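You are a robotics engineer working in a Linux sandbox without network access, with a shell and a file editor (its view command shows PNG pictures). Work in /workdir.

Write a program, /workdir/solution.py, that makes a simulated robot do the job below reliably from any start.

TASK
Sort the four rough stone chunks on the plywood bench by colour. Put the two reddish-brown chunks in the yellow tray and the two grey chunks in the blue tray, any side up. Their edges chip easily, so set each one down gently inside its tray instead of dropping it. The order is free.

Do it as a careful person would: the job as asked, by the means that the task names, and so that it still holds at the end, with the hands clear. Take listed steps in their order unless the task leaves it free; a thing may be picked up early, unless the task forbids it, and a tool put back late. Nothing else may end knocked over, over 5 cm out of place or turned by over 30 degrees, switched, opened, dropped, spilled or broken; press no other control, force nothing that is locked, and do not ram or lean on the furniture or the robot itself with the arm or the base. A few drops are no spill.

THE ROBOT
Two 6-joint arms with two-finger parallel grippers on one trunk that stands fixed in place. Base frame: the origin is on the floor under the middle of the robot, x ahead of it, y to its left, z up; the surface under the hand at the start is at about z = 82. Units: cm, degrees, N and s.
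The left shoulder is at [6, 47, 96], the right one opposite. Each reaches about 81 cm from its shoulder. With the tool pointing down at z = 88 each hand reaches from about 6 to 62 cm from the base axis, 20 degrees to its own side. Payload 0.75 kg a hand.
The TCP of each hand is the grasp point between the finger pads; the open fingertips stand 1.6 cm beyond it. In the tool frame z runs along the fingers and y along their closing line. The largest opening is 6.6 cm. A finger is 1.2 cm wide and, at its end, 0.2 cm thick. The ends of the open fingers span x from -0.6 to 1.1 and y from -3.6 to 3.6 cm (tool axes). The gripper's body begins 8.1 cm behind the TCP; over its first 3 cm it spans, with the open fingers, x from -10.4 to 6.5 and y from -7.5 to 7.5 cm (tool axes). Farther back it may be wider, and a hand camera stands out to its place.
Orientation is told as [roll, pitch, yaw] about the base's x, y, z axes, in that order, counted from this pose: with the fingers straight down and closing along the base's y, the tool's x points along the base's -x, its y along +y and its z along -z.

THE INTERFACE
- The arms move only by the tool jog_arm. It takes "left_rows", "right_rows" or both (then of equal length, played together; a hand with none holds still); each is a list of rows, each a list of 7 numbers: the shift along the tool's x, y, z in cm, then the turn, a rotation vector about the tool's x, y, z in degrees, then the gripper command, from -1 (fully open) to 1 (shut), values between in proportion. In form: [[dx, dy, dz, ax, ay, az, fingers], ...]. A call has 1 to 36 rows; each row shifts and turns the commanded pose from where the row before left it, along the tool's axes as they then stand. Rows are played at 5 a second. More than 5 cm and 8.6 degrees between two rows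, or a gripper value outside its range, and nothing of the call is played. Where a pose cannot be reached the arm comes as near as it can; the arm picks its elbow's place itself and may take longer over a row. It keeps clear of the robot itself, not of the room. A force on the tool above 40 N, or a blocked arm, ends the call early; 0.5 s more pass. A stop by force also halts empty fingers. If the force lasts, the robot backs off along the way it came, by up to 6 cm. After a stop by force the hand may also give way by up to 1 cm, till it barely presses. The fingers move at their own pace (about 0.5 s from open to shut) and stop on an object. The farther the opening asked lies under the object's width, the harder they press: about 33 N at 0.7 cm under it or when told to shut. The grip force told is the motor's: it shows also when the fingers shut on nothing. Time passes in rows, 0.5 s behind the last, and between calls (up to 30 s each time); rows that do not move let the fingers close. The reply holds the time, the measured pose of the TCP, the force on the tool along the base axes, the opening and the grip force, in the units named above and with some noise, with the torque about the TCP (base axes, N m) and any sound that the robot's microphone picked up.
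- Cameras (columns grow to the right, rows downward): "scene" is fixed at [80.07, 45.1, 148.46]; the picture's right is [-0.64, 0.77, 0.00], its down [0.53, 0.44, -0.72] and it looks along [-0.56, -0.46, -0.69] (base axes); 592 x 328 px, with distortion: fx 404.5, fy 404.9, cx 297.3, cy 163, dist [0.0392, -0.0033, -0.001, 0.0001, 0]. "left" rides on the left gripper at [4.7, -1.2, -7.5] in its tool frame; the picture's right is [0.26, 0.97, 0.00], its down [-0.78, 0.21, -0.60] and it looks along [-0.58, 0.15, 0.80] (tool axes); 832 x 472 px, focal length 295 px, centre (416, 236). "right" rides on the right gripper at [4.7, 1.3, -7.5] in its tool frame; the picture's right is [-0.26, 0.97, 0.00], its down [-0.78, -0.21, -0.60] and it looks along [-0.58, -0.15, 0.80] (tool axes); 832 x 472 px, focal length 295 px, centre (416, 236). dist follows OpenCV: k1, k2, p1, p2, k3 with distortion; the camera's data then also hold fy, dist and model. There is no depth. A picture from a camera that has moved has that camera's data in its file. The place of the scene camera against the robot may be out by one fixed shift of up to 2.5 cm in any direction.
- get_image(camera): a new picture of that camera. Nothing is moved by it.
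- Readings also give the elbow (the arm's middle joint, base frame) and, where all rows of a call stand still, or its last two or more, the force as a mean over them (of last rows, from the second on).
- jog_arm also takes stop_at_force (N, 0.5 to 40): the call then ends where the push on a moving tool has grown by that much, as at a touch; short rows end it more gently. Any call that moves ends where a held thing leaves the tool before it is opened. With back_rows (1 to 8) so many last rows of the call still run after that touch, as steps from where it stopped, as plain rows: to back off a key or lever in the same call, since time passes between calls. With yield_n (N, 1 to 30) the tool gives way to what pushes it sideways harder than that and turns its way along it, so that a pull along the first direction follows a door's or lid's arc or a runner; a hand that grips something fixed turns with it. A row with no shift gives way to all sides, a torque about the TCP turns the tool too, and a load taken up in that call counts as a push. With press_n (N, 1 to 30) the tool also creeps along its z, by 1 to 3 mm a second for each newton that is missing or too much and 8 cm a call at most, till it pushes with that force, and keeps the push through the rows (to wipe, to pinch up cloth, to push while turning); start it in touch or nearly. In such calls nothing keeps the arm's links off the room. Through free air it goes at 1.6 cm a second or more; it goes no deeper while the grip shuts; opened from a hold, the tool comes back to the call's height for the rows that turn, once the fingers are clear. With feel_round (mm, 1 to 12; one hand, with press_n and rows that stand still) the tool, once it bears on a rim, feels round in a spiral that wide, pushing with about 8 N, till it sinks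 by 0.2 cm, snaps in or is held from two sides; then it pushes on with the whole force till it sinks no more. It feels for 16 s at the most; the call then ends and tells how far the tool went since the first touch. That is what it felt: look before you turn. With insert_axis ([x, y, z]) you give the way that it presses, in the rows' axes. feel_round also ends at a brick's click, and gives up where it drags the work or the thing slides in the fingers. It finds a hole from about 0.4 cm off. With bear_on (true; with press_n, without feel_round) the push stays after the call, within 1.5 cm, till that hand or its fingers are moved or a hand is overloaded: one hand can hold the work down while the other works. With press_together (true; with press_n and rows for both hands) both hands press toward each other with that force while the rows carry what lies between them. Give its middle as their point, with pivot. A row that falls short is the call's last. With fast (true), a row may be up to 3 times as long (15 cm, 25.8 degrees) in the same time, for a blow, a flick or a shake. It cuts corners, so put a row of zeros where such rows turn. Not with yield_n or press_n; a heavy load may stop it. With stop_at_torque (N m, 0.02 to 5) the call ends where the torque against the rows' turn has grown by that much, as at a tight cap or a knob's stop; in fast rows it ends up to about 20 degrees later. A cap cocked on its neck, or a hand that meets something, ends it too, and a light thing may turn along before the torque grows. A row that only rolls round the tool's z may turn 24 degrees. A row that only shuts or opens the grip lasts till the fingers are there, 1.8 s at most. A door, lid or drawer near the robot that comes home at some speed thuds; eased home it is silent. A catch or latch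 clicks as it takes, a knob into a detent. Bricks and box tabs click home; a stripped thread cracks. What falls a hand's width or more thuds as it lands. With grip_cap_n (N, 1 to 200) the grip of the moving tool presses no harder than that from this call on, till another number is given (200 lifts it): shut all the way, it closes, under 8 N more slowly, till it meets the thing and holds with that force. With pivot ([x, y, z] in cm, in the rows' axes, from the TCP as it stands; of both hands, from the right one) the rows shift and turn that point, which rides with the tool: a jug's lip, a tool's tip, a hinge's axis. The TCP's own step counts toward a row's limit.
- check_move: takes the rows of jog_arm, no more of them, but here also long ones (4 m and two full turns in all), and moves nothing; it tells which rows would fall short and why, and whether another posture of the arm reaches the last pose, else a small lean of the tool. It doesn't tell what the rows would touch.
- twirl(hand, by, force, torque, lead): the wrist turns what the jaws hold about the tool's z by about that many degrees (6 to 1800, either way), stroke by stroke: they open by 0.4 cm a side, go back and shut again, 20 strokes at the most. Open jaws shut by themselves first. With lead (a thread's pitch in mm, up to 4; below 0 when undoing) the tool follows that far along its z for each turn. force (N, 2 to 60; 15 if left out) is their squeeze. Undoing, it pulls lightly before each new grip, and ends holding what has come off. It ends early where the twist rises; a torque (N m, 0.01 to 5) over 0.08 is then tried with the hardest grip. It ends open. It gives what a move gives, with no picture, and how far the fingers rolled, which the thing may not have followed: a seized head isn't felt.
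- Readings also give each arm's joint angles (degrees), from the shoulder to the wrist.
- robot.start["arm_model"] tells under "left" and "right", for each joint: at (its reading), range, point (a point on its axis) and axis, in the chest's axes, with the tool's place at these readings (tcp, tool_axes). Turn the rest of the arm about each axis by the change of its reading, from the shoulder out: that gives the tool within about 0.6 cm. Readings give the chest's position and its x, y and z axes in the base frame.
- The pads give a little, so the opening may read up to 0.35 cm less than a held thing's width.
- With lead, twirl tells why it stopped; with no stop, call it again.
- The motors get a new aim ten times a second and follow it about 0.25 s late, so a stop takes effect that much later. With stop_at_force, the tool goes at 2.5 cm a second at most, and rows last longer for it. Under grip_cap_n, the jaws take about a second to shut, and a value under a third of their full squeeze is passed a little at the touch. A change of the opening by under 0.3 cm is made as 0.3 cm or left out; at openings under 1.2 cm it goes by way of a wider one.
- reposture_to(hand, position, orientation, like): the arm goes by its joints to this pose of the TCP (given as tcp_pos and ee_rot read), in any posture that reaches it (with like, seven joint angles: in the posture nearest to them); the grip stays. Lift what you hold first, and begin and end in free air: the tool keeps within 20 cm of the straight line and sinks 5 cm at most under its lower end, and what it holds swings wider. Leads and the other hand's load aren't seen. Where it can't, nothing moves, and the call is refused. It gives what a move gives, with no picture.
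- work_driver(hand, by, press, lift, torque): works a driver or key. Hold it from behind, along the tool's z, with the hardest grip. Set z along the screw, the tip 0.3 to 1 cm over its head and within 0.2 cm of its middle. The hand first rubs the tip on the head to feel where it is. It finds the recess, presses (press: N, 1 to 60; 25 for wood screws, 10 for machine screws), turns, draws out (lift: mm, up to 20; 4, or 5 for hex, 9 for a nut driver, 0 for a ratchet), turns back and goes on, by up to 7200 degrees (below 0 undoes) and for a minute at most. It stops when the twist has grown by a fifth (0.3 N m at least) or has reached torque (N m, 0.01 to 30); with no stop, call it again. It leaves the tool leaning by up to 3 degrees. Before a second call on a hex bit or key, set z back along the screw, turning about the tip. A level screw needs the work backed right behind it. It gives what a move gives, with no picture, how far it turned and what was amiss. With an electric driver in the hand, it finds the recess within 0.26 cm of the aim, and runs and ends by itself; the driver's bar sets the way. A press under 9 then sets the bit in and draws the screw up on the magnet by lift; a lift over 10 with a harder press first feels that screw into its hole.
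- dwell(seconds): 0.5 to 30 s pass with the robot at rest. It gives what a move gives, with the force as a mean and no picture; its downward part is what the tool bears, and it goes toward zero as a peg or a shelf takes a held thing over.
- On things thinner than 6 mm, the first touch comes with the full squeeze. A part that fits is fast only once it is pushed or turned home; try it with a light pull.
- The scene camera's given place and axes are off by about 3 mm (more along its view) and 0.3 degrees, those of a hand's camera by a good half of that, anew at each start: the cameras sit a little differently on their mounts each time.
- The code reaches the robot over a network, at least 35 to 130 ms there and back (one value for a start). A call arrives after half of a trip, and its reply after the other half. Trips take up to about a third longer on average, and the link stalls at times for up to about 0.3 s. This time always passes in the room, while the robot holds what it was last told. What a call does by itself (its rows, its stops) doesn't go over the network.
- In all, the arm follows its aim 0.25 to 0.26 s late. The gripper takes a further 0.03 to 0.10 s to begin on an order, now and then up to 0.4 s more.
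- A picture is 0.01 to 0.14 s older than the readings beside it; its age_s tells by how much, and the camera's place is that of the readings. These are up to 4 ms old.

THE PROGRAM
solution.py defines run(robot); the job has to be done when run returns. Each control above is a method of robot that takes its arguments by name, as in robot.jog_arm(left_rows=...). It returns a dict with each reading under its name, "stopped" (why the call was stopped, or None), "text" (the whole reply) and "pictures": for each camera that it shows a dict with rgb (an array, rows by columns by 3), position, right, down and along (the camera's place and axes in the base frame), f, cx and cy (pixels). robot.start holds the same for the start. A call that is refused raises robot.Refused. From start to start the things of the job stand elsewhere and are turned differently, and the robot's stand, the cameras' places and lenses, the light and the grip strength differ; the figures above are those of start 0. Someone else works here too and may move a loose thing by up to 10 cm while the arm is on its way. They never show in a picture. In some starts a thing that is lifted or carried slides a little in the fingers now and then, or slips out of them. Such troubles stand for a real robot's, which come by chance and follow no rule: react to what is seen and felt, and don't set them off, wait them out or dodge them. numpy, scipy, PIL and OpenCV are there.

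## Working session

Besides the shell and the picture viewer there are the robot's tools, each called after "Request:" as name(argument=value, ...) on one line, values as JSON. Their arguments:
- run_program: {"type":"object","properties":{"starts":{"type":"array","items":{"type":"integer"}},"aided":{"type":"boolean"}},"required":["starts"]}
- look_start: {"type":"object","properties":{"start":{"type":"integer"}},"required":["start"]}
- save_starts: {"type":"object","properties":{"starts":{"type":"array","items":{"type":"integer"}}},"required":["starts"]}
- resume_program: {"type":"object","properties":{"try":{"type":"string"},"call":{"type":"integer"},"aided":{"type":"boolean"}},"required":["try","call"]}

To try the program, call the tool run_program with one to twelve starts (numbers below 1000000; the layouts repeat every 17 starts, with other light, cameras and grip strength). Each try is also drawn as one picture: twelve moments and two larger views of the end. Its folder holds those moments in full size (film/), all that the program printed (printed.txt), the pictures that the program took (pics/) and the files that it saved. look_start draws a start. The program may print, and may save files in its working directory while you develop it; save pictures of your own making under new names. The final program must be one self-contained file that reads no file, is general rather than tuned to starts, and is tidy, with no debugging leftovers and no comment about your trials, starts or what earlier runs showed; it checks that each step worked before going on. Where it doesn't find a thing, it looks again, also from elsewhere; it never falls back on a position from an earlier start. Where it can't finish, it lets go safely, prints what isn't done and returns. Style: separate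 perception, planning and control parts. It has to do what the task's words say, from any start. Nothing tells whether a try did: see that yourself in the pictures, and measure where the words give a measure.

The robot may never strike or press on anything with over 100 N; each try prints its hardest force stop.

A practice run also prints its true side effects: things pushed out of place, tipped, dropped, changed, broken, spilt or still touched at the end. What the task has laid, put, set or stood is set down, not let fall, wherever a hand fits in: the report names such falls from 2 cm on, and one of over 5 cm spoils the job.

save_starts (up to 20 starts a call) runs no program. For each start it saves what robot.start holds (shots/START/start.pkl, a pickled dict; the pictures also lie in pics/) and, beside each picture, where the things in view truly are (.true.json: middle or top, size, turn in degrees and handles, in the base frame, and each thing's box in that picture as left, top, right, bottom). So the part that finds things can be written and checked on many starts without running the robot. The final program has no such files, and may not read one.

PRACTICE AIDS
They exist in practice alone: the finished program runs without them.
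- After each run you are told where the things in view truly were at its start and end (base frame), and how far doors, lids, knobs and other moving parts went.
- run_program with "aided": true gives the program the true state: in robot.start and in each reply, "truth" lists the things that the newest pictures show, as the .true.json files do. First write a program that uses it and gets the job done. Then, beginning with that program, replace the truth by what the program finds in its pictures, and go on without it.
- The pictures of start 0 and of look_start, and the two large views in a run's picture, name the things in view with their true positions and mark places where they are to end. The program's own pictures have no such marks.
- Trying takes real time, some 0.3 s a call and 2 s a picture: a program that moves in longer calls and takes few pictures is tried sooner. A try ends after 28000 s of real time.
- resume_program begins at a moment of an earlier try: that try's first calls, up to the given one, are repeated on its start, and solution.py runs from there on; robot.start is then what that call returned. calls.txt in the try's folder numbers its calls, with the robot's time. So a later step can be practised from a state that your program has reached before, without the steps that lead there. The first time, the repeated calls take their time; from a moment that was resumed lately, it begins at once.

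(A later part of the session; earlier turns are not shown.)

```bash
cd /workdir && wc -l src/*.py && head -90 runs/008_start1/trace.txt | cut -c1-260
```

```text
  118 src/p0_head.py
  274 src/p1_perc.py
   69 src/p2_tray.py
  216 src/p3_plan.py
  504 src/p4_ctrl.py
 1181 total
>> survey []
  1 t2.4 l n9 [30.32, 42.28, 105.81] [-0.5, 0.2, 0.0] F [12.7, -4.0, 4.1] gap 6.6 0.0 
  2 t5.6 r n13 [30.08, -42.46, 105.7] [0.7, 0.8, 0.0] F [12.7, 3.3, 6.2] gap 6.6 0.0 
  3 pic scene
     chunks -> [<red [32.81 12.19] w1 t0 s0.16 a15>, <red [45.32 12.44] w1 t0 s0.15 a18>, <grey [36.53  2.72] w1 t0 s0.12 a13>, <grey [45.91  0.69] w1 t0 s0.12 a14>, <grey [62.91 14.29] w0 t0 s0.08 a11>] 
     fit_tray -> <yellow [38.36 24.85] 116> skew [-0.32  0.48  0.  ] doubt 0.59 
     fit_tray -> <blue [ 44.15 -23.12] 154> skew [-0.57  0.26 -0.  ] doubt 0.72 
>> inspect_tray [grey]
  4 t8.5 r n10 [39.99, -21.37, 100.28] [0.6, 0.3, -26.0] F [-13.2, -9.7, -5.0] gap 6.6 0.1 
  5 pic right
     fit_tray -> <blue [ 46.88 -22.34] 154> skew [-1.26 -0.53 -0.04] doubt 0.49 
     chunks -> [] 
>> inspect_tray [red]
  6 t11.4 r n10 [30.19, -42.18, 105.59] [0.9, 0.7, -0.1] F [14.6, 3.9, 3.9] gap 6.6 0.0 
  7 t13.7 l n9 [35.97, 29.11, 100.08] [-0.1, -0.2, -63.4] F [-11.6, 7.2, -3.7] gap 6.6 0.1 
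  8 pic left
     fit_tray -> <yellow [40.56 24.7 ] 118> skew [ 0.92 -0.47 -0.08] doubt 0.46 
     chunks -> [<red [46.46 11.24] w1 t0 s0.18 a16>, <grey [38.32  0.5 ] w0 t0 s0.18 a17>, <grey [48.01 -0.97] w1 t0 s0.17 a16>, <grey [63.25 15.28] w0 t0 s0.14 a16>] 
>> move_chunk [<grey [36.53  2.72] w1 t0 s0.12 a13>]
  9 t16.5 l n9 [30.12, 42.24, 105.73] [-0.3, 0.2, -0.3] F [13.2, -3.2, 4.3] gap 6.6 0.1 
  10 t20.3 r n16 [34.2, -1.3, 98.48] [0.1, -0.3, 58.1] F [-15.3, -25.7, -7.9] gap 6.6 0.1 
  11 pic right
     chunks -> [<grey [37.21  2.51] w1 t0 s0.18 a16>, <red [46.7  12.42] w1 t0 s0.17 a19>, <grey [46.61  0.65] w0 t0 s0.13 a16>] 
     plan_grasp -> <grasp yaw 10 p 0.0 r 0 w 4.01 o 6.31> 
  12 t22.8 r n8 [36.48, 1.39, 96.6] [4.9, -4.2, 10.1] F [-2.7, -2.4, 3.7] gap 6.6 0.2 
  13 pic right
     chunks -> [<grey [37.32  2.46] w1 t0 s0.18 a16>, <grey [46.68  0.38] w1 t0 s0.18 a18>, <red [47.23 11.53] w0 t0 s0.13 a11>, <red [33.8  12.14] w0 t0 s0.11 a14>] 
  14 t24.3 r n4 [37.11, 2.22, 89.15] [1.6, -1.3, 9.9] F [-12.5, -19.2, 0.6] gap 6.6 0.1 
  15 pic right
     chunks -> [<grey [37.18  2.32] w1 t0 s0.18 a17>, <grey [46.5   0.28] w1 t0 s0.17 a18>, <red [33.88 11.87] w0 t0 s0.08 a12>] 
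     triangulate -> [[-1.    0.93], [37.09  2.22]] 
  16 t25.4 r n2 [37.34, 2.46, 89.15] [1.9, -1.8, 9.9] F [-18.7, -28.9, -4.3] gap 6.29 0.1 
>> feel_down [<[37.29  2.26 83.6 ] 10 [ 1.   -0.93]>, [ 0.  0. -1.]]
  17 t26.6 r n22 [37.38, 2.45, 89.49] [1.9, -1.9, 9.9] F [-15.7, -26.3, -5.4] gap 6.29 0.1 stopped in row 3 (right hand): the force on the tool changed by as much as was asked; the commanded pose now lies on the row's line, as far along as t
  18 t27.7 r n23 [37.34, 2.4, 89.5] [1.7, -1.7, 9.9] F [-13.0, -22.4, -5.3] gap 6.29 0.0 stopped in row 2 (right hand): the force on the tool changed by as much as was asked; the commanded pose now lies on the row's line, as far along as t
     feel_down -> 89.50 
!! a finger came down on something
>> move_chunk [<red [32.81 12.19] w1 t0 s0.16 a15>]
  19 t29.0 r n4 [37.36, 2.39, 91.72] [2.8, -2.8, 9.8] F [16.9, 28.0, 1.0] gap 6.29 0.0 
  20 t33.0 r n17 [30.41, -41.94, 106.18] [0.7, 0.5, 0.3] F [13.4, 3.5, 3.9] gap 6.6 0.0 
  21 t35.7 l n11 [29.57, 16.05, 97.69] [-0.1, 0.5, -52.0] F [-8.8, 12.6, -3.4] gap 6.6 0.0 
  22 pic left
     chunks -> [<red [32.79 10.68] w1 t0 s0.18 a16>, <red [45.19 11.66] w1 t0 s0.18 a16>, <grey [46.89 -0.31] w1 t0 s0.17 a18>, <grey [37.29  1.22] w1 t0 s0.17 a18>] 
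     plan_grasp -> <grasp yaw -102 p 0.0 r 0 w 4.16 o 6.46> 
  23 t38.2 l n8 [32.55, 10.64, 95.64] [-0.3, 0.4, -101.4] F [-11.3, 16.0, -5.1] gap 6.6 0.0 
  24 pic left
     chunks -> [<red [32.4  10.53] w1 t0 s0.18 a17>, <red [44.87 11.4 ] w1 t0 s0.18 a17>, <grey [36.85  1.08] w1 t0 s0.17 a18>] 
  25 t39.7 l n4 [32.22, 10.32, 89.02] [0.1, 0.1, -101.7] F [2.1, -1.5, 5.9] gap 6.6 0.0 
  26 pic left
     chunks -> [<grey [36.87  1.07] w0 t0 s0.17 a16>, <red [44.99 11.77] w1 t0 s0.17 a17>] 
!! the chunk is no longer where it was
>> move_chunk [<red [44.99 11.77] w1 t0 s0.17 a17>]
  27 t41.2 l n4 [32.04, 10.64, 91.44] [-1.9, 1.9, -101.7] F [-0.6, 1.5, -9.4] gap 6.6 0.0 
  28 t43.7 l n9 [41.28, 14.87, 97.6] [0.0, 0.3, -42.7] F [-16.2, 14.2, -6.0] gap 6.6 0.0 
  29 pic left
     chunks -> [<red [37.06  6.01] w0 t0 s0.17 a17>, <red [45.79 10.98] w1 t0 s0.17 a16>, <grey [47.55 -0.77] w0 t0 s0.17 a14>, <grey [62.55 13.07] w0 t0 s0.10 a16>] 
     plan_grasp -> <grasp yaw -12 p 0.0 r 0 w 3.77 o 6.07> 
  30 t45.7 l n5 [45.71, 10.9, 95.47] [0.3, 0.4, -12.8] F [-21.5, 19.3, -6.9] gap 6.6 0.0 
  31 pic left
     chunks -> [<red [45.94 11.02] w1 t0 s0.18 a17>, <grey [46.48 -0.99] w0 t0 s0.15 a13>, <grey [62.64 17.83] w0 t0 s0.12 a20>] 
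  32 t47.2 l n4 [45.93, 10.77, 88.72] [0.0, -0.1, -12.7] F [3.5, -3.6, 5.9] gap 6.6 0.0 
  33 pic left
     chunks -> [<red [46.11 11.19] w1 t0 s0.17 a18>, <grey [62.2  17.35] w0 t0 s0.13 a12>] 
     triangulate -> [[ 1.25 -1.25], [46.23 11.3 ]] 
  34 t48.2 l n2 [46.37, 11.26, 88.47] [-1.4, 0.9, -12.4] F [-9.4, 6.9, 2.0] gap 6.09 0.0 
>> feel_down [<[46.42 11.26 83.6 ] -12 [-1.25  1.25]>, [ 0.  0. -1.]]
  35 t49.5 l n22 [46.26, 11.38, 87.67] [-1.1, 1.6, -12.4] F [-13.0, 10.8, -4.8] gap 6.09 0.1 stopped in row 4 (left hand): the force on the tool changed by as much as was asked; the commanded pose now lies on the row's line, as far along as th
  36 t50.8 l n20 [46.24, 11.48, 87.64] [-1.0, 1.8, -12.4] F [-14.1, 11.7, -4.4] gap 6.09 0.0 stopped in row 4 (left hand): the force on the tool changed by as much as was asked; the commanded pose now lies on the row's line, as far along as th
     feel_down -> 87.64 
!! a finger came down on something
>> move_chunk [<grey [46.5   0.28] w1 t0 s0.17 a18>]
  37 t52.2 l n4 [46.28, 11.5, 92.13] [-0.2, 3.3, -12.6] F [-4.8, 3.7, -8.8] gap 6.09 0.1 
  38 t55.5 l n14 [30.36, 42.18, 106.71] [-0.1, 0.8, -0.2] F [13.1, -4.0, 5.7] gap 6.6 0.1 
  39 t59.2 r n15 [42.51, -4.33, 98.2] [0.5, -5.6, 49.1] F [-19.0, -21.5, -7.1] gap 6.6 0.1 
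  40 pic right
     chunks -> [<grey [46.82  0.42] w1 t0 s0.18 a17>, <red [46.96 12.32] w0 t0 s0.17 a14>, <grey [37.47  2.48] w1 t0 s0.17 a17>, <red [37.28  7.89] w0 t0 s0.17 a15>] 
     plan_grasp -> <grasp yaw 37 p 12.0 r 0 w 4.14 o 6.44> 
  41 t60.8 r n4 [44.63, -1.33, 96.29] [0.8, -13.1, 37.4] F [-14.3, -18.4, -3.1] gap 6.6 0.0 
  42 pic right
     chunks -> [<grey [46.82  0.38] w1 t0 s0.18 a18>] 
  43 t62.3 r n4 [45.94, 0.07, 89.11] [0.4, -11.3, 37.5] F [-20.6, -24.1, -2.1] gap 6.6 0.2 
  44 pic right
     chunks -> [<grey [46.67  0.25] w1 t0 s0.18 a18>] 
     triangulate -> [[-0.85  1.02], [46.56  0.16]] 
  45 t63.3 r n2 [45.71, -0.42, 86.56] [0.2, -10.5, 37.6] F [23.4, 29.5, -0.3] gap 6.6 0.0 
  46 t64.3 r n2 [46.29, -0.04, 88.3] [0.6, -12.2, 37.5] F [-17.0, -18.7, -4.8] gap 6.6 0.1 
  47 t65.2 r n2 [45.87, -0.53, 86.51] [0.2, -10.6, 37.6] F [24.4, 29.4, -0.8] gap 6.6 0.0 
  48 t66.2 r n2 [46.4, 0.09, 88.88] [0.7, -12.7, 37.4] F [-21.3, -25.0, -2.8] gap 6.6 0.0 
>> feel_down [<[46.69  0.26 83.74] 37 [  8.12 -10.57]>, [ 0.17  0.13 -0.98]]
  49 t68.0 r n22 [46.49, 0.18, 86.59] [0.5, -11.7, 37.5] F [-13.7, -16.1, -4.5] gap 6.6 0.0 stopped in row 6 (right hand): the force on the tool changed by as much as was asked; the commanded pose now lies on the row's line, as far along as t
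```

View /workdir/runs/008_start1/film.png

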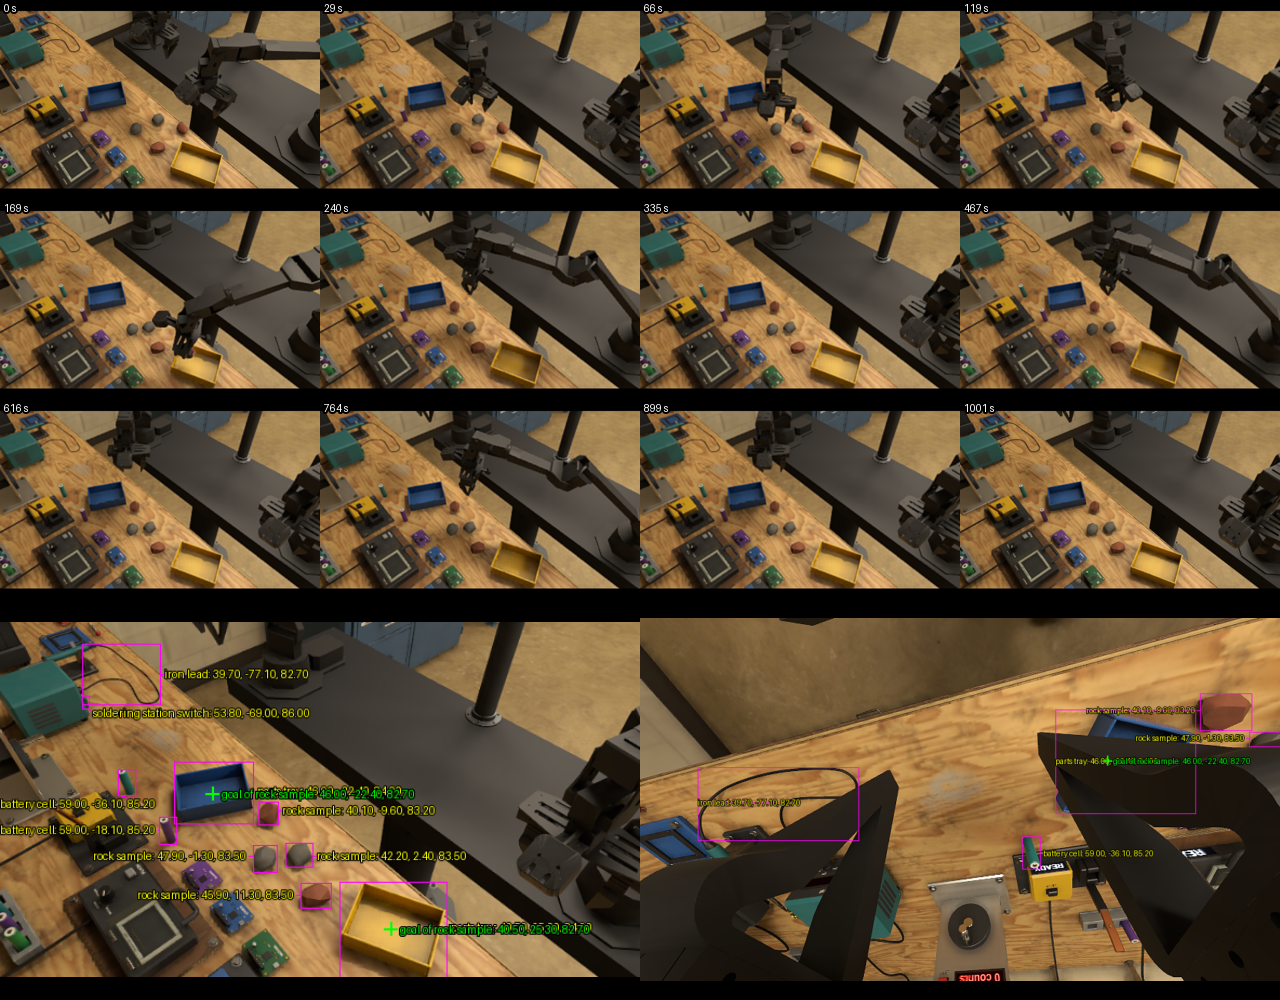

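```bash
cd /workdir && cut -c1-230 runs/006_start0/printed.txt | head -70; sed -n '/def run/,$p' runs/006_start0/solution.py
```

```text
right  t 3.0 cmd [ 30. -35. 108.] err [ 0.15  0.25 -0.23] rot [0.6 0.3 0.2] F [11.2, 6.5, 5.7] gap 6.59 
{'stopped': None, 'text': 'left hand would fall short: row 1 (row 1: the arm is stretched; short by 19.0 cm and 0.0 degrees; no clear posture reaches the last pose from here)', 'left hand would fall short': 'row 1 (row 1: the arm 
{'stopped': None, 'text': 'every row is in reach', 'every row is in reach': '', 'truth': [{'name': 'rock sample', 'centre': [33.5, 15.9, 83.5], 'size': [5.6, 4.3, 3.1], 'yaw': 84.0, 'tilt': 0, 'foot_top_z': [82.0, 85.1]}, {'name':
left  t 5.6 cmd [41. 14. 96.] err [ 0.    0.2  -0.08] rot [ 0.45 -0.24  0.3 ] F [-13.7, 13.2, -4.6] gap 6.59 
left dwell t 6.7 cmd [41. 14. 96.] err [ 0.    0.18 -0.07] rot [ 0.37 -0.18  0.1 ] F [-10.9, 10.4, -3.6] gap 6.59 
left dwell t 8.3 cmd [41. 14. 96.] err [ 0.02  0.16 -0.05] rot [ 0.37 -0.18  0.1 ] F [-10.1, 9.9, -3.9] gap 6.59 
left  t 9.3 cmd [41. 14. 90.] err [0.18 0.13 0.51] rot [ 0.05 -0.56  0.  ] F [2.2, -2.8, 5.3] gap 6.59 
left dwell t 10.4 cmd [41. 14. 90.] err [0.16 0.15 0.34] rot [ 0.05 -0.56  0.  ] F [3.1, -2.8, 6.4] gap 6.59 
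left dwell t 12.1 cmd [41. 14. 90.] err [0.15 0.17 0.29] rot [ 0.11 -0.49  0.  ] F [1.7, -1.5, 5.3] gap 6.59 
left rad t 12.9 cmd [41.22 13.79 90.  ] err [-0.09  0.39 -0.07] rot [ 0.31 -0.26  0.  ] F [-15.0, 12.6, -0.9] gap 6.59 
left rad t 13.7 cmd [41.44 13.59 90.  ] err [-0.03  0.34 -0.02] rot [ 0.31 -0.26  0.  ] F [-14.0, 12.8, -1.6] gap 6.59 
left rad t 14.5 cmd [41.65 13.38 90.  ] err [0.01 0.33 0.05] rot [ 0.31 -0.26  0.  ] F [-14.5, 13.9, -1.8] gap 6.59 
left rad t 15.3 cmd [41.87 13.18 90.  ] err [-0.04  0.33  0.08] rot [ 0.31 -0.26  0.  ] F [-14.2, 12.8, -2.4] gap 6.59 
left rad t 16.1 cmd [42.09 12.97 90.  ] err [-0.03  0.26  0.03] rot [ 0.31 -0.26  0.  ] F [-14.8, 13.6, -2.4] gap 6.59 
left rad t 16.9 cmd [41.87 13.18 90.  ] err [0.19 0.05 0.01] rot [ 0.37 -0.18 -0.  ] F [5.9, -6.6, 3.9] gap 6.59 
left rad t 17.8 cmd [41.65 13.38 90.  ] err [ 0.18  0.08 -0.39] rot [ 0.76  0.28 -0.  ] F [9.6, -9.5, 1.7] gap 6.59 
left rad t 18.6 cmd [41.44 13.59 90.  ] err [ 0.13  0.1  -0.84] rot [ 1.08  0.66 -0.  ] F [12.8, -12.3, 1.0] gap 6.59 
left rad t 19.4 cmd [41.22 13.79 90.  ] err [ 0.15  0.09 -1.24] rot [ 1.41  0.9  -0.01] F [15.1, -13.6, -1.1] gap 6.59 
left rad t 20.2 cmd [41. 14. 90.] err [ 0.07  0.15 -1.38] rot [ 1.54  1.06 -0.01] F [15.9, -14.7, -0.9] gap 6.59 
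left rad t 21.0 cmd [40.78 14.21 90.  ] err [ 0.06  0.18 -1.35] rot [ 1.54  1.06 -0.01] F [16.6, -14.3, -1.5] gap 6.59 
left rad t 21.8 cmd [40.56 14.41 90.  ] err [ 0.13  0.13 -1.39] rot [ 1.54  1.06 -0.01] F [14.7, -14.3, -1.3] gap 6.59 
left rad t 22.6 cmd [40.35 14.62 90.  ] err [ 0.1   0.13 -1.36] rot [ 1.48  0.98 -0.01] F [14.7, -13.8, -2.2] gap 6.59 
left rad t 23.4 cmd [40.13 14.82 90.  ] err [ 0.04  0.2  -1.33] rot [ 1.48  0.98 -0.01] F [15.2, -12.9, -1.2] gap 6.59 
left rad t 24.4 cmd [39.91 15.03 90.  ] err [ 0.05  0.19 -1.29] rot [ 1.48  0.98 -0.01] F [15.2, -13.6, -1.8] gap 6.59 
left rad t 25.2 cmd [40.13 14.82 90.  ] err [-0.18  0.4  -1.28] rot [ 1.48  0.98 -0.01] F [-3.5, 3.2, -6.1] gap 6.59 
left rad t 26.0 cmd [40.35 14.62 90.  ] err [-0.12  0.32 -0.85] rot [ 1.01  0.59 -0.  ] F [-6.6, 6.8, -4.5] gap 6.59 
left rad t 26.8 cmd [40.56 14.41 90.  ] err [-0.1   0.32 -0.46] rot [ 0.69  0.2  -0.  ] F [-10.9, 9.1, -3.8] gap 6.59 
left rad t 27.6 cmd [40.78 14.21 90.  ] err [-0.04  0.23  0.  ] rot [ 0.31 -0.26  0.  ] F [-13.8, 12.5, -2.3] gap 6.59 
left rad t 28.4 cmd [41. 14. 90.] err [-0.03  0.27  0.08] rot [ 0.31 -0.26  0.  ] F [-13.1, 13.1, -1.1] gap 6.59 
left tan t 29.2 cmd [41.21 14.22 90.  ] err [-0.12  0.12  0.04] rot [ 0.37 -0.18 -0.  ] F [-13.1, 11.9, -2.4] gap 6.59 
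left tan t 30.0 cmd [41.41 14.44 90.  ] err [-0.14  0.04  0.07] rot [ 0.23 -0.19  0.  ] F [-9.3, 7.4, -0.8] gap 6.59 
left tan t 30.8 cmd [41.62 14.65 90.  ] err [-0.13  0.09  0.07] rot [ 0.23 -0.19  0.  ] F [-9.3, 8.5, -0.4] gap 6.59 
left tan t 31.6 cmd [41.82 14.87 90.  ] err [-0.15  0.06  0.09] rot [ 0.23 -0.19  0.  ] F [-12.5, 9.6, -2.0] gap 6.59 
left tan t 32.5 cmd [42.03 15.09 90.  ] err [-0.14  0.05  0.1 ] rot [ 0.23 -0.19  0.  ] F [-9.5, 7.7, -0.3] gap 6.59 
left tan t 33.3 cmd [41.82 14.87 90.  ] err [0.04 0.19 0.09] rot [ 0.23 -0.19 -0.1 ] F [-10.8, 9.7, -0.5] gap 6.59 
left tan t 34.1 cmd [41.62 14.65 90.  ] err [0.06 0.19 0.07] rot [ 0.23 -0.19 -0.1 ] F [-10.0, 9.7, -0.1] gap 6.59 
left tan t 34.9 cmd [41.41 14.44 90.  ] err [0.05 0.17 0.09] rot [ 0.23 -0.19 -0.1 ] F [-9.8, 8.8, -0.2] gap 6.59 
left tan t 35.7 cmd [41.21 14.22 90.  ] err [0.1  0.21 0.1 ] rot [ 0.23 -0.19 -0.1 ] F [-10.8, 11.1, -0.8] gap 6.59 
left tan t 36.5 cmd [41. 14. 90.] err [0.16 0.26 0.08] rot [ 0.23 -0.19 -0.1 ] F [-3.4, 3.2, 2.9] gap 6.59 
left tan t 37.3 cmd [40.79 13.78 90.  ] err [0.14 0.24 0.08] rot [ 0.23 -0.19 -0.1 ] F [-4.0, 4.1, 1.2] gap 6.59 
left tan t 38.1 cmd [40.59 13.56 90.  ] err [0.09 0.17 0.08] rot [ 0.23 -0.19 -0.1 ] F [-3.8, 4.1, 1.9] gap 6.59 
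left tan t 39.0 cmd [40.38 13.35 90.  ] err [0.13 0.22 0.08] rot [ 0.23 -0.19 -0.1 ] F [-4.2, 5.2, 0.9] gap 6.59 
left tan t 39.8 cmd [40.18 13.13 90.  ] err [0.1  0.19 0.07] rot [ 0.23 -0.19 -0.1 ] F [-3.9, 3.5, 1.4] gap 6.59 
left tan t 40.6 cmd [39.97 12.91 90.  ] err [0.09 0.19 0.07] rot [ 0.23 -0.19 -0.1 ] F [-4.5, 4.8, 1.4] gap 6.59 
left tan t 41.4 cmd [40.18 13.13 90.  ] err [-0.07  0.02  0.07] rot [ 0.23 -0.19  0.  ] F [-1.6, 0.3, 1.6] gap 6.59 
left tan t 42.2 cmd [40.38 13.35 90.  ] err [-0.04  0.03  0.05] rot [ 0.23 -0.19  0.  ] F [-4.5, 3.5, 0.5] gap 6.59 
left tan t 43.0 cmd [40.59 13.56 90.  ] err [-0.06  0.04  0.04] rot [ 0.23 -0.19  0.  ] F [-5.1, 2.9, -0.3] gap 6.59 
left tan t 43.8 cmd [40.79 13.78 90.  ] err [-0.07 -0.    0.04] rot [ 0.23 -0.19  0.  ] F [-4.2, 2.6, 0.3] gap 6.59 
left tan t 44.6 cmd [41. 14. 90.] err [-0.06  0.01  0.04] rot [ 0.23 -0.19  0.  ] F [-4.0, 2.4, 0.8] gap 6.59 
left z t 45.4 cmd [41.  14.  90.3] err [-0.12  0.1  -0.24] rot [ 0.56  0.05 -0.  ] F [-12.2, 10.7, -2.9] gap 6.59 
left z t 46.2 cmd [41.  14.  90.6] err [-0.16  0.14 -0.53] rot [ 0.63  0.13 -0.  ] F [-7.1, 5.4, -2.8] gap 6.59 
left z t 47.0 cmd [41.  14.  90.9] err [-0.25  0.18 -0.73] rot [ 0.88  0.43 -0.  ] F [-9.9, 7.9, -5.3] gap 6.59 
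left z t 48.0 cmd [41.  14.  91.2] err [-0.17  0.17 -0.78] rot [ 0.95  0.51 -0.  ] F [-8.5, 7.6, -5.1] gap 6.59 
left z t 48.8 cmd [41.  14.  91.5] err [-0.17  0.16 -0.94] rot [ 1.01  0.59 -0.  ] F [-7.6, 6.7, -6.2] gap 6.59 
left z t 49.7 cmd [41.  14.  91.2] err [-0.15  0.15 -0.62] rot [ 0.95  0.51 -0.  ] F [1.9, -3.3, -0.2] gap 6.59 
left z t 50.5 cmd [41.  14.  90.9] err [-0.05  0.07 -0.31] rot [ 0.76  0.28 -0.  ] F [4.9, -6.0, 2.4] gap 6.59 
left z t 51.3 cmd [41.  14.  90.6] err [-0.02  0.03 -0.11] rot [0.49 0.11 0.1 ] F [7.5, -7.6, 3.2] gap 6.59 
left z t 52.2 cmd [41.  14.  90.3] err [ 0.06 -0.03  0.12] rot [ 0.29 -0.12  0.1 ] F [4.1, -4.1, 3.3] gap 6.59 
left z t 53.0 cmd [41. 14. 90.] err [ 0.13 -0.09  0.39] rot [ 0.1  -0.35  0.1 ] F [4.5, -4.0, 6.4] gap 6.59 
left z t 53.8 cmd [41.  14.  89.7] err [ 0.14 -0.08  0.54] rot [-0.03 -0.5   0.1 ] F [2.7, -2.6, 5.8] gap 6.59 
left z t 54.6 cmd [41.  14.  89.4] err [ 0.15 -0.09  0.63] rot [-0.03 -0.5   0.1 ] F [3.3, -2.5, 5.3] gap 6.59 
left z t 55.4 cmd [41.  14.  89.1] err [ 0.17 -0.11  0.63] rot [-0.09 -0.58  0.1 ] F [2.9, -3.6, 5.4] gap 6.59 
left z t 56.2 cmd [41.  14.  88.8] err [ 0.1  -0.06  0.54] rot [-0.03 -0.5   0.1 ] F [1.6, -1.6, 5.7] gap 6.59 
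left z t 57.0 cmd [41.  14.  88.5] err [ 0.1  -0.06  0.59] rot [-0.03 -0.5   0.1 ] F [3.4, -3.2, 5.7] gap 6.59 
left z t 57.8 cmd [41.  14.  88.8] err [ 0.09 -0.05  0.26] rot [-0.03 -0.5   0.1 ] F [-0.9, 1.7, 1.3] gap 6.59 
left z t 58.6 cmd [41.  14.  89.1] err [-0.01  0.03 -0.07] rot [ 0.29 -0.12  0.1 ] F [-9.3, 8.3, -1.3] gap 6.59 
left z t 59.4 cmd [41.  14.  89.4] err [-0.1   0.16 -0.34] rot [0.55 0.19 0.1 ] F [-10.9, 9.2, -4.0] gap 6.59 
left z t 60.2 cmd [41.  14.  89.7] err [-0.09  0.14 -0.48] rot [0.69 0.2  0.1 ] F [-11.7, 10.1, -3.0] gap 6.59 
left z t 61.1 cmd [41. 14. 90.] err [-0.17  0.21 -0.72] rot [0.95 0.51 0.1 ] F [-8.7, 7.7, -5.2] gap 6.59 
left  t 62.1 cmd [41. 14. 96.] err [-0.1   0.08 -1.91] rot [1.66 1.35 0.09] F [-0.3, 0.9, -8.3] gap 6.59 
def run(robot):
    L=A(robot,'left');Rr=A(robot,'right')
    Rr.go([30,-35,108.],rot([0,0,0]))
    print(robot.check_move(left_rows=[[-30,-30,10,0,0,0,-1]]))
    print(robot.check_move(left_rows=[[-3,-3,1,0,0,0,-1]]))
    L.go([41,14,96],rot([0,0,-40]));L.dwell(.5);L.dwell(1)
    L.go([41,14,90]);L.dwell(.5);L.dwell(1)
    rad=np.array([35,-33,0])/np.hypot(35,33);tan=np.cross([0,0,1],rad)
    for name,d in [('rad',rad),('tan',tan),('z',np.array([0,0,1.]))]:
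        for sg,n in [(1,5),(-1,10),(1,5)]:
            for k in range(n): L.go(L.cp+sg*.3*d,tag=name)
    L.go([41,14,96]);L.dwell(.5);L.dwell(1)
    for F,st in [(3,.3),(5,.3),(5,.5),(8,.3)]:
        L.go([41,14,90]);L.go([41,14,86],step=1)
        r=L.go([41,14,82],step=st,stop_at_force=F,tag=f'touch {F} {st}');L.dwell(.5);print(L.pose()[0])
    print(r['text'])
    for F in [1,3]:
        L.go([41,14,90]);L.go([41,14,85.5],step=1)
        r=L.go(L.cp,hold=10,press_n=F,tag=f'press {F}');L.dwell(.5);print(L.pose()[0])
    print(r['text'])
    L.go([41,14,96])
```

```bash
cd /workdir && sed -n 90,175p runs/008_start1/trace.txt | cut -c1-170
```

```text
  49 t68.0 r n22 [46.49, 0.18, 86.59] [0.5, -11.7, 37.5] F [-13.7, -16.1, -4.5] gap 6.6 0.0 stopped in row 6 (right hand): the force on the tool changed by as much as was
  50 t69.4 r n18 [46.6, 0.31, 86.65] [0.6, -12.2, 37.5] F [10.2, 13.2, 2.0] gap 6.6 0.1 stopped in row 4 (right hand): the force on the tool changed by as much as was ask
     feel_down -> 86.65 
!! a finger came down on something
>> move_chunk [<grey [37.47  2.48] w1 t0 s0.17 a17>]
  51 t71.0 r n5 [46.54, 0.25, 91.35] [0.7, -13.1, 37.2] F [-2.0, -1.3, -8.9] gap 6.6 0.1 
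  52 t72.7 r n6 [35.41, -1.09, 96.79] [0.3, 2.1, 57.3] F [11.2, 16.6, -0.2] gap 6.6 0.1 
  53 pic right
     chunks -> [<red [37.01  8.03] w1 t0 s0.18 a16>, <grey [37.2  2.5] w1 t0 s0.18 a17>, <red [46.65 12.34] w1 t0 s0.17 a19>, <grey [46.32  0.8 ] w0 t0 s0.12 a14>] 
     plan_grasp -> <grasp yaw 88 p 0.0 r 0 w 4.72 o 6.60> 
  54 t74.8 r n6 [36.53, 1.63, 96.96] [-2.5, -5.1, 87.5] F [-5.2, -8.8, 0.3] gap 6.6 0.0 
  55 pic right
     chunks -> [<red [36.9   8.01] w1 t0 s0.19 a15>, <grey [46.4   0.43] w1 t0 s0.18 a18>, <grey [37.11  2.48] w1 t0 s0.18 a16>, <red [45.99 12.53] w0 t0 s0.16 a16>] 
  56 t76.3 r n4 [36.95, 2.63, 89.5] [-0.5, -1.4, 87.9] F [-15.9, -27.3, -2.2] gap 6.6 0.1 
  57 pic right
     chunks -> [<red [36.86  7.7 ] w1 t0 s0.19 a16>, <grey [37.03  2.24] w1 t0 s0.18 a16>, <grey [46.27  0.23] w1 t0 s0.17 a19>, <red [45.43 12.73] w0 t0 s0.16 a14>] 
     triangulate -> [[-1.64  0.54], [36.97  2.07]] 
  58 t77.4 r n2 [36.89, 2.48, 88.87] [0.1, -1.1, 87.9] F [9.4, 16.0, 4.1] gap 6.6 0.0 
>> feel_down [<[36.98  2.27 83.6 ] 88 [ 1.64 -0.54]>, [ 0.  0. -1.]]
  59 t82.0 r n22 [37.03, 2.61, 83.52] [-0.4, -2.0, 87.8] F [-1.4, -2.1, -0.6] gap 6.6 0.0 stopped in row 20 (right hand): the force on the tool changed by as much as was 
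     feel_down -> 83.52 
  60 pic right
     chunks -> [<red [36.78  7.59] w1 t0 s0.19 a15>, <grey [36.92  2.13] w0 t0 s0.16 a16>, <grey [46.26 -0.04] w0 t0 s0.15 a18>, <red [45.41 13.23] w0 t0 s0.12 a13>] 
  61 t83.8 r n2 [37.02, 2.61, 83.52] [-0.3, -2.0, 87.8] F [1.6, 3.1, 0.6] gap 4.73 21.5 
>> put_in_tray [., <grey [37.2  2.5] w1 t0 s0.18 a17>, <grasp yaw 88 p 0.0 r 0 w 4.72 o 6.60>, 1.52]
  62 t85.5 r n6 [36.88, 2.45, 91.63] [-0.8, -2.8, 88.0] F [-2.9, -3.8, -9.4] gap 4.73 20.8 
  63 t89.3 r n16 [41.93, -19.42, 95.32] [-0.5, 1.2, -25.9] F [17.1, 13.1, 0.0] gap 4.73 21.1 
  64 pic right
     fit_tray -> <blue [ 45.85 -21.82] 153> skew [0.74 3.31 0.  ] doubt 0.62 
  65 t90.7 r n3 [42.09, -19.51, 91.75] [1.6, 0.1, -26.2] F [1.4, 1.8, 5.3] gap 4.73 20.5 
  66 pic right
     fit_tray -> <blue [ 46.43 -22.24] 153> skew [-1.05  0.78 -0.37] doubt 0.32 
     plan_set_down -> [[ 49.28 -23.69], -26.95] 
  67 t92.7 r n4 [49.08, -23.33, 91.14] [2.2, 0.3, -26.9] F [-18.5, -8.8, -3.1] gap 4.73 21.0 
  68 pic right
     fit_tray -> <blue [ 46.52 -22.21] 154> skew [-1.14  0.44  0.27] doubt 0.04 (0.7s)
     plan_set_down -> [[ 49.39 -23.63], -26.36] 
  69 t94.4 r n2 [49.59, -23.63, 91.12] [2.3, 0.5, -26.4] F [-19.6, -9.2, -4.2] gap 4.73 21.6 
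>> feel_down [<[ 49.57 -23.72  83.92] -26 [ 1.14 -0.44]>, [ 0.  0. -1.]]
  70 t95.7 r n26 [49.61, -23.68, 90.42] [2.0, 0.7, -26.3] F [-6.0, -3.2, -5.3] gap 4.73 20.5 stopped in row 4 (right hand): the force on the tool changed by as much as wa
  71 t97.0 r n25 [49.66, -23.68, 90.45] [2.1, 0.6, -26.3] F [-7.9, -4.1, -3.8] gap 4.73 20.9 stopped in row 4 (right hand): the force on the tool changed by as much as wa
     feel_down -> 90.45 
!! the chunk came down on something
>> put_in_tray [., <grey [37.2  2.5] w1 t0 s0.18 a17>, <grasp yaw 88 p 0.0 r 0 w 4.72 o 6.60>, 1.52]
  72 t98.2 r n3 [49.63, -23.76, 92.36] [0.9, 1.6, -26.3] F [-6.4, -1.6, -9.5] gap 4.73 20.9 
  73 t99.7 r n5 [41.82, -19.51, 95.47] [-0.1, 1.3, -26.5] F [18.5, 12.0, -2.0] gap 4.69 21.3 
  74 pic right
     fit_tray -> <blue [ 45.83 -21.79] 153> skew [0.96 3.41 0.  ] doubt 0.63 
  75 t101.1 r n3 [42.17, -19.51, 91.99] [1.7, 0.4, -26.6] F [1.0, 2.8, 5.8] gap 4.69 20.6 
  76 pic right
     fit_tray -> <blue [ 46.49 -22.21] 153> skew [-0.96  0.57  0.05] doubt 0.32 
     plan_set_down -> [[ 49.35 -23.65], -26.67] 
  77 t103.0 r n4 [49.37, -23.33, 91.42] [1.9, 0.6, -26.7] F [-19.1, -8.9, -4.4] gap 4.69 21.0 
  78 pic right
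     fit_tray -> <blue [ 46.5 -22.2] 154> skew [-1.    0.55  0.18] doubt 0.05 (0.7s)
     plan_set_down -> [[ 49.36 -23.63], -26.49] 
  79 t104.9 r n2 [49.54, -23.64, 91.44] [1.9, 0.6, -26.7] F [-8.2, -4.3, -0.4] gap 4.69 20.9 
>> feel_down [<[ 49.54 -23.72  83.92] -26 [ 1.   -0.55]>, [ 0.  0. -1.]]
  80 t106.1 r n26 [49.5, -23.69, 90.74] [1.6, 0.7, -26.8] F [-9.2, -5.8, -5.7] gap 4.69 21.5 stopped in row 3 (right hand): the force on the tool changed by as much as wa
  81 t107.5 r n26 [49.48, -23.7, 90.66] [1.7, 0.6, -26.8] F [-10.3, -6.2, -4.2] gap 4.69 20.5 stopped in row 4 (right hand): the force on the tool changed by as much as w
     feel_down -> 90.66 
!! the chunk came down on something
>> put_on_bench [., <grey [37.2  2.5] w1 t0 s0.18 a17>, <grasp yaw 88 p 0.0 r 0 w 4.72 o 6.60>, 1.52, [37.2  2.5], 87.77]
  82 t108.7 r n3 [49.22, -23.82, 91.94] [0.3, 1.7, -26.7] F [-1.5, -0.6, -10.0] gap 4.69 21.0 
  83 t112.6 r n17 [37.31, 2.96, 94.43] [-3.6, -6.8, 87.4] F [-18.1, -29.5, -8.4] gap 4.69 21.1 
  84 t113.6 r n2 [37.32, 2.93, 91.88] [-2.7, -5.1, 87.6] F [-18.9, -29.3, -7.6] gap 4.69 21.0 
  85 t114.6 r n2 [37.1, 2.7, 91.87] [-2.1, -4.1, 87.6] F [-19.0, -29.6, -5.8] gap 4.69 20.6 
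>> feel_down [<[37.2   2.7  83.52] 88 [0. 0.]>, [ 0.  0. -1.]]
  86 t115.7 r n27 [37.18, 2.73, 92.24] [-2.1, -4.0, 87.6] F [-18.2, -30.1, -8.2] gap 4.69 21.0 stopped in row 3 (right hand): the force on the tool changed by as much as 
  87 t116.8 r n28 [37.14, 2.68, 92.21] [-2.1, -3.7, 87.6] F [-14.8, -24.4, -7.2] gap 4.69 20.6 stopped in row 1 (right hand): the force on the tool changed by as much as 
     feel_down -> 92.21 
!! the chunk came down on something
>> put_on_bench [., <grey [37.2  2.5] w1 t0 s0.18 a17>, <grasp yaw 88 p 0.0 r 0 w 4.72 o 6.60>, 1.52, [38.89  2.6 ], 87.77]
  88 t117.8 r n2 [37.09, 2.74, 91.98] [-2.1, -3.7, 87.7] F [18.7, 28.1, 2.9] gap 4.69 20.7 
  89 t118.7 r n2 [38.67, 3.09, 93.06] [-4.0, -6.9, 87.8] F [-12.7, -18.7, -5.8] gap 4.69 20.6 
  90 t119.7 r n2 [38.84, 3.31, 91.82] [-3.9, -6.7, 87.7] F [3.0, 5.6, 6.0] gap 4.69 20.7 
  91 t120.6 r n2 [38.83, 2.83, 91.4] [-3.0, -5.3, 87.6] F [-19.9, -28.2, -6.5] gap 4.69 20.8 
>> feel_down [<[38.9   2.8  83.52] 88 [0. 0.]>, [ 0.  0. -1.]]
  92 t121.7 r n27 [38.81, 2.79, 91.72] [-3.0, -5.2, 87.6] F [-19.3, -28.2, -6.4] gap 4.69 20.9 stopped in row 3 (right hand): the force on the tool changed by as much as 
  93 t122.7 r n28 [38.81, 2.73, 91.93] [-3.0, -5.1, 87.6] F [-17.3, -25.4, -7.9] gap 4.69 20.7 stopped in row 2 (right hand): the force on the tool changed by as much as 
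     feel_down -> 91.93 
!! the chunk came down on something
>> put_on_bench [., <grey [37.2  2.5] w1 t0 s0.18 a17>, <grasp yaw 88 p 0.0 r 0 w 4.72 o 6.60>, 1.52, [40.58  2.7 ], 87.77]
  94 t123.6 r n2 [38.87, 2.65, 91.85] [-3.0, -5.0, 88.1] F [15.7, 25.1, 2.1] gap 4.69 21.2 
  95 t124.7 r n2 [40.45, 3.22, 92.12] [-5.1, -8.3, 88.0] F [-4.9, -6.1, -5.4] gap 4.69 20.6 
  96 t125.7 r n2 [40.6, 3.29, 91.92] [-5.3, -8.6, 88.0] F [4.1, 6.3, 5.2] gap 4.69 20.8 
```

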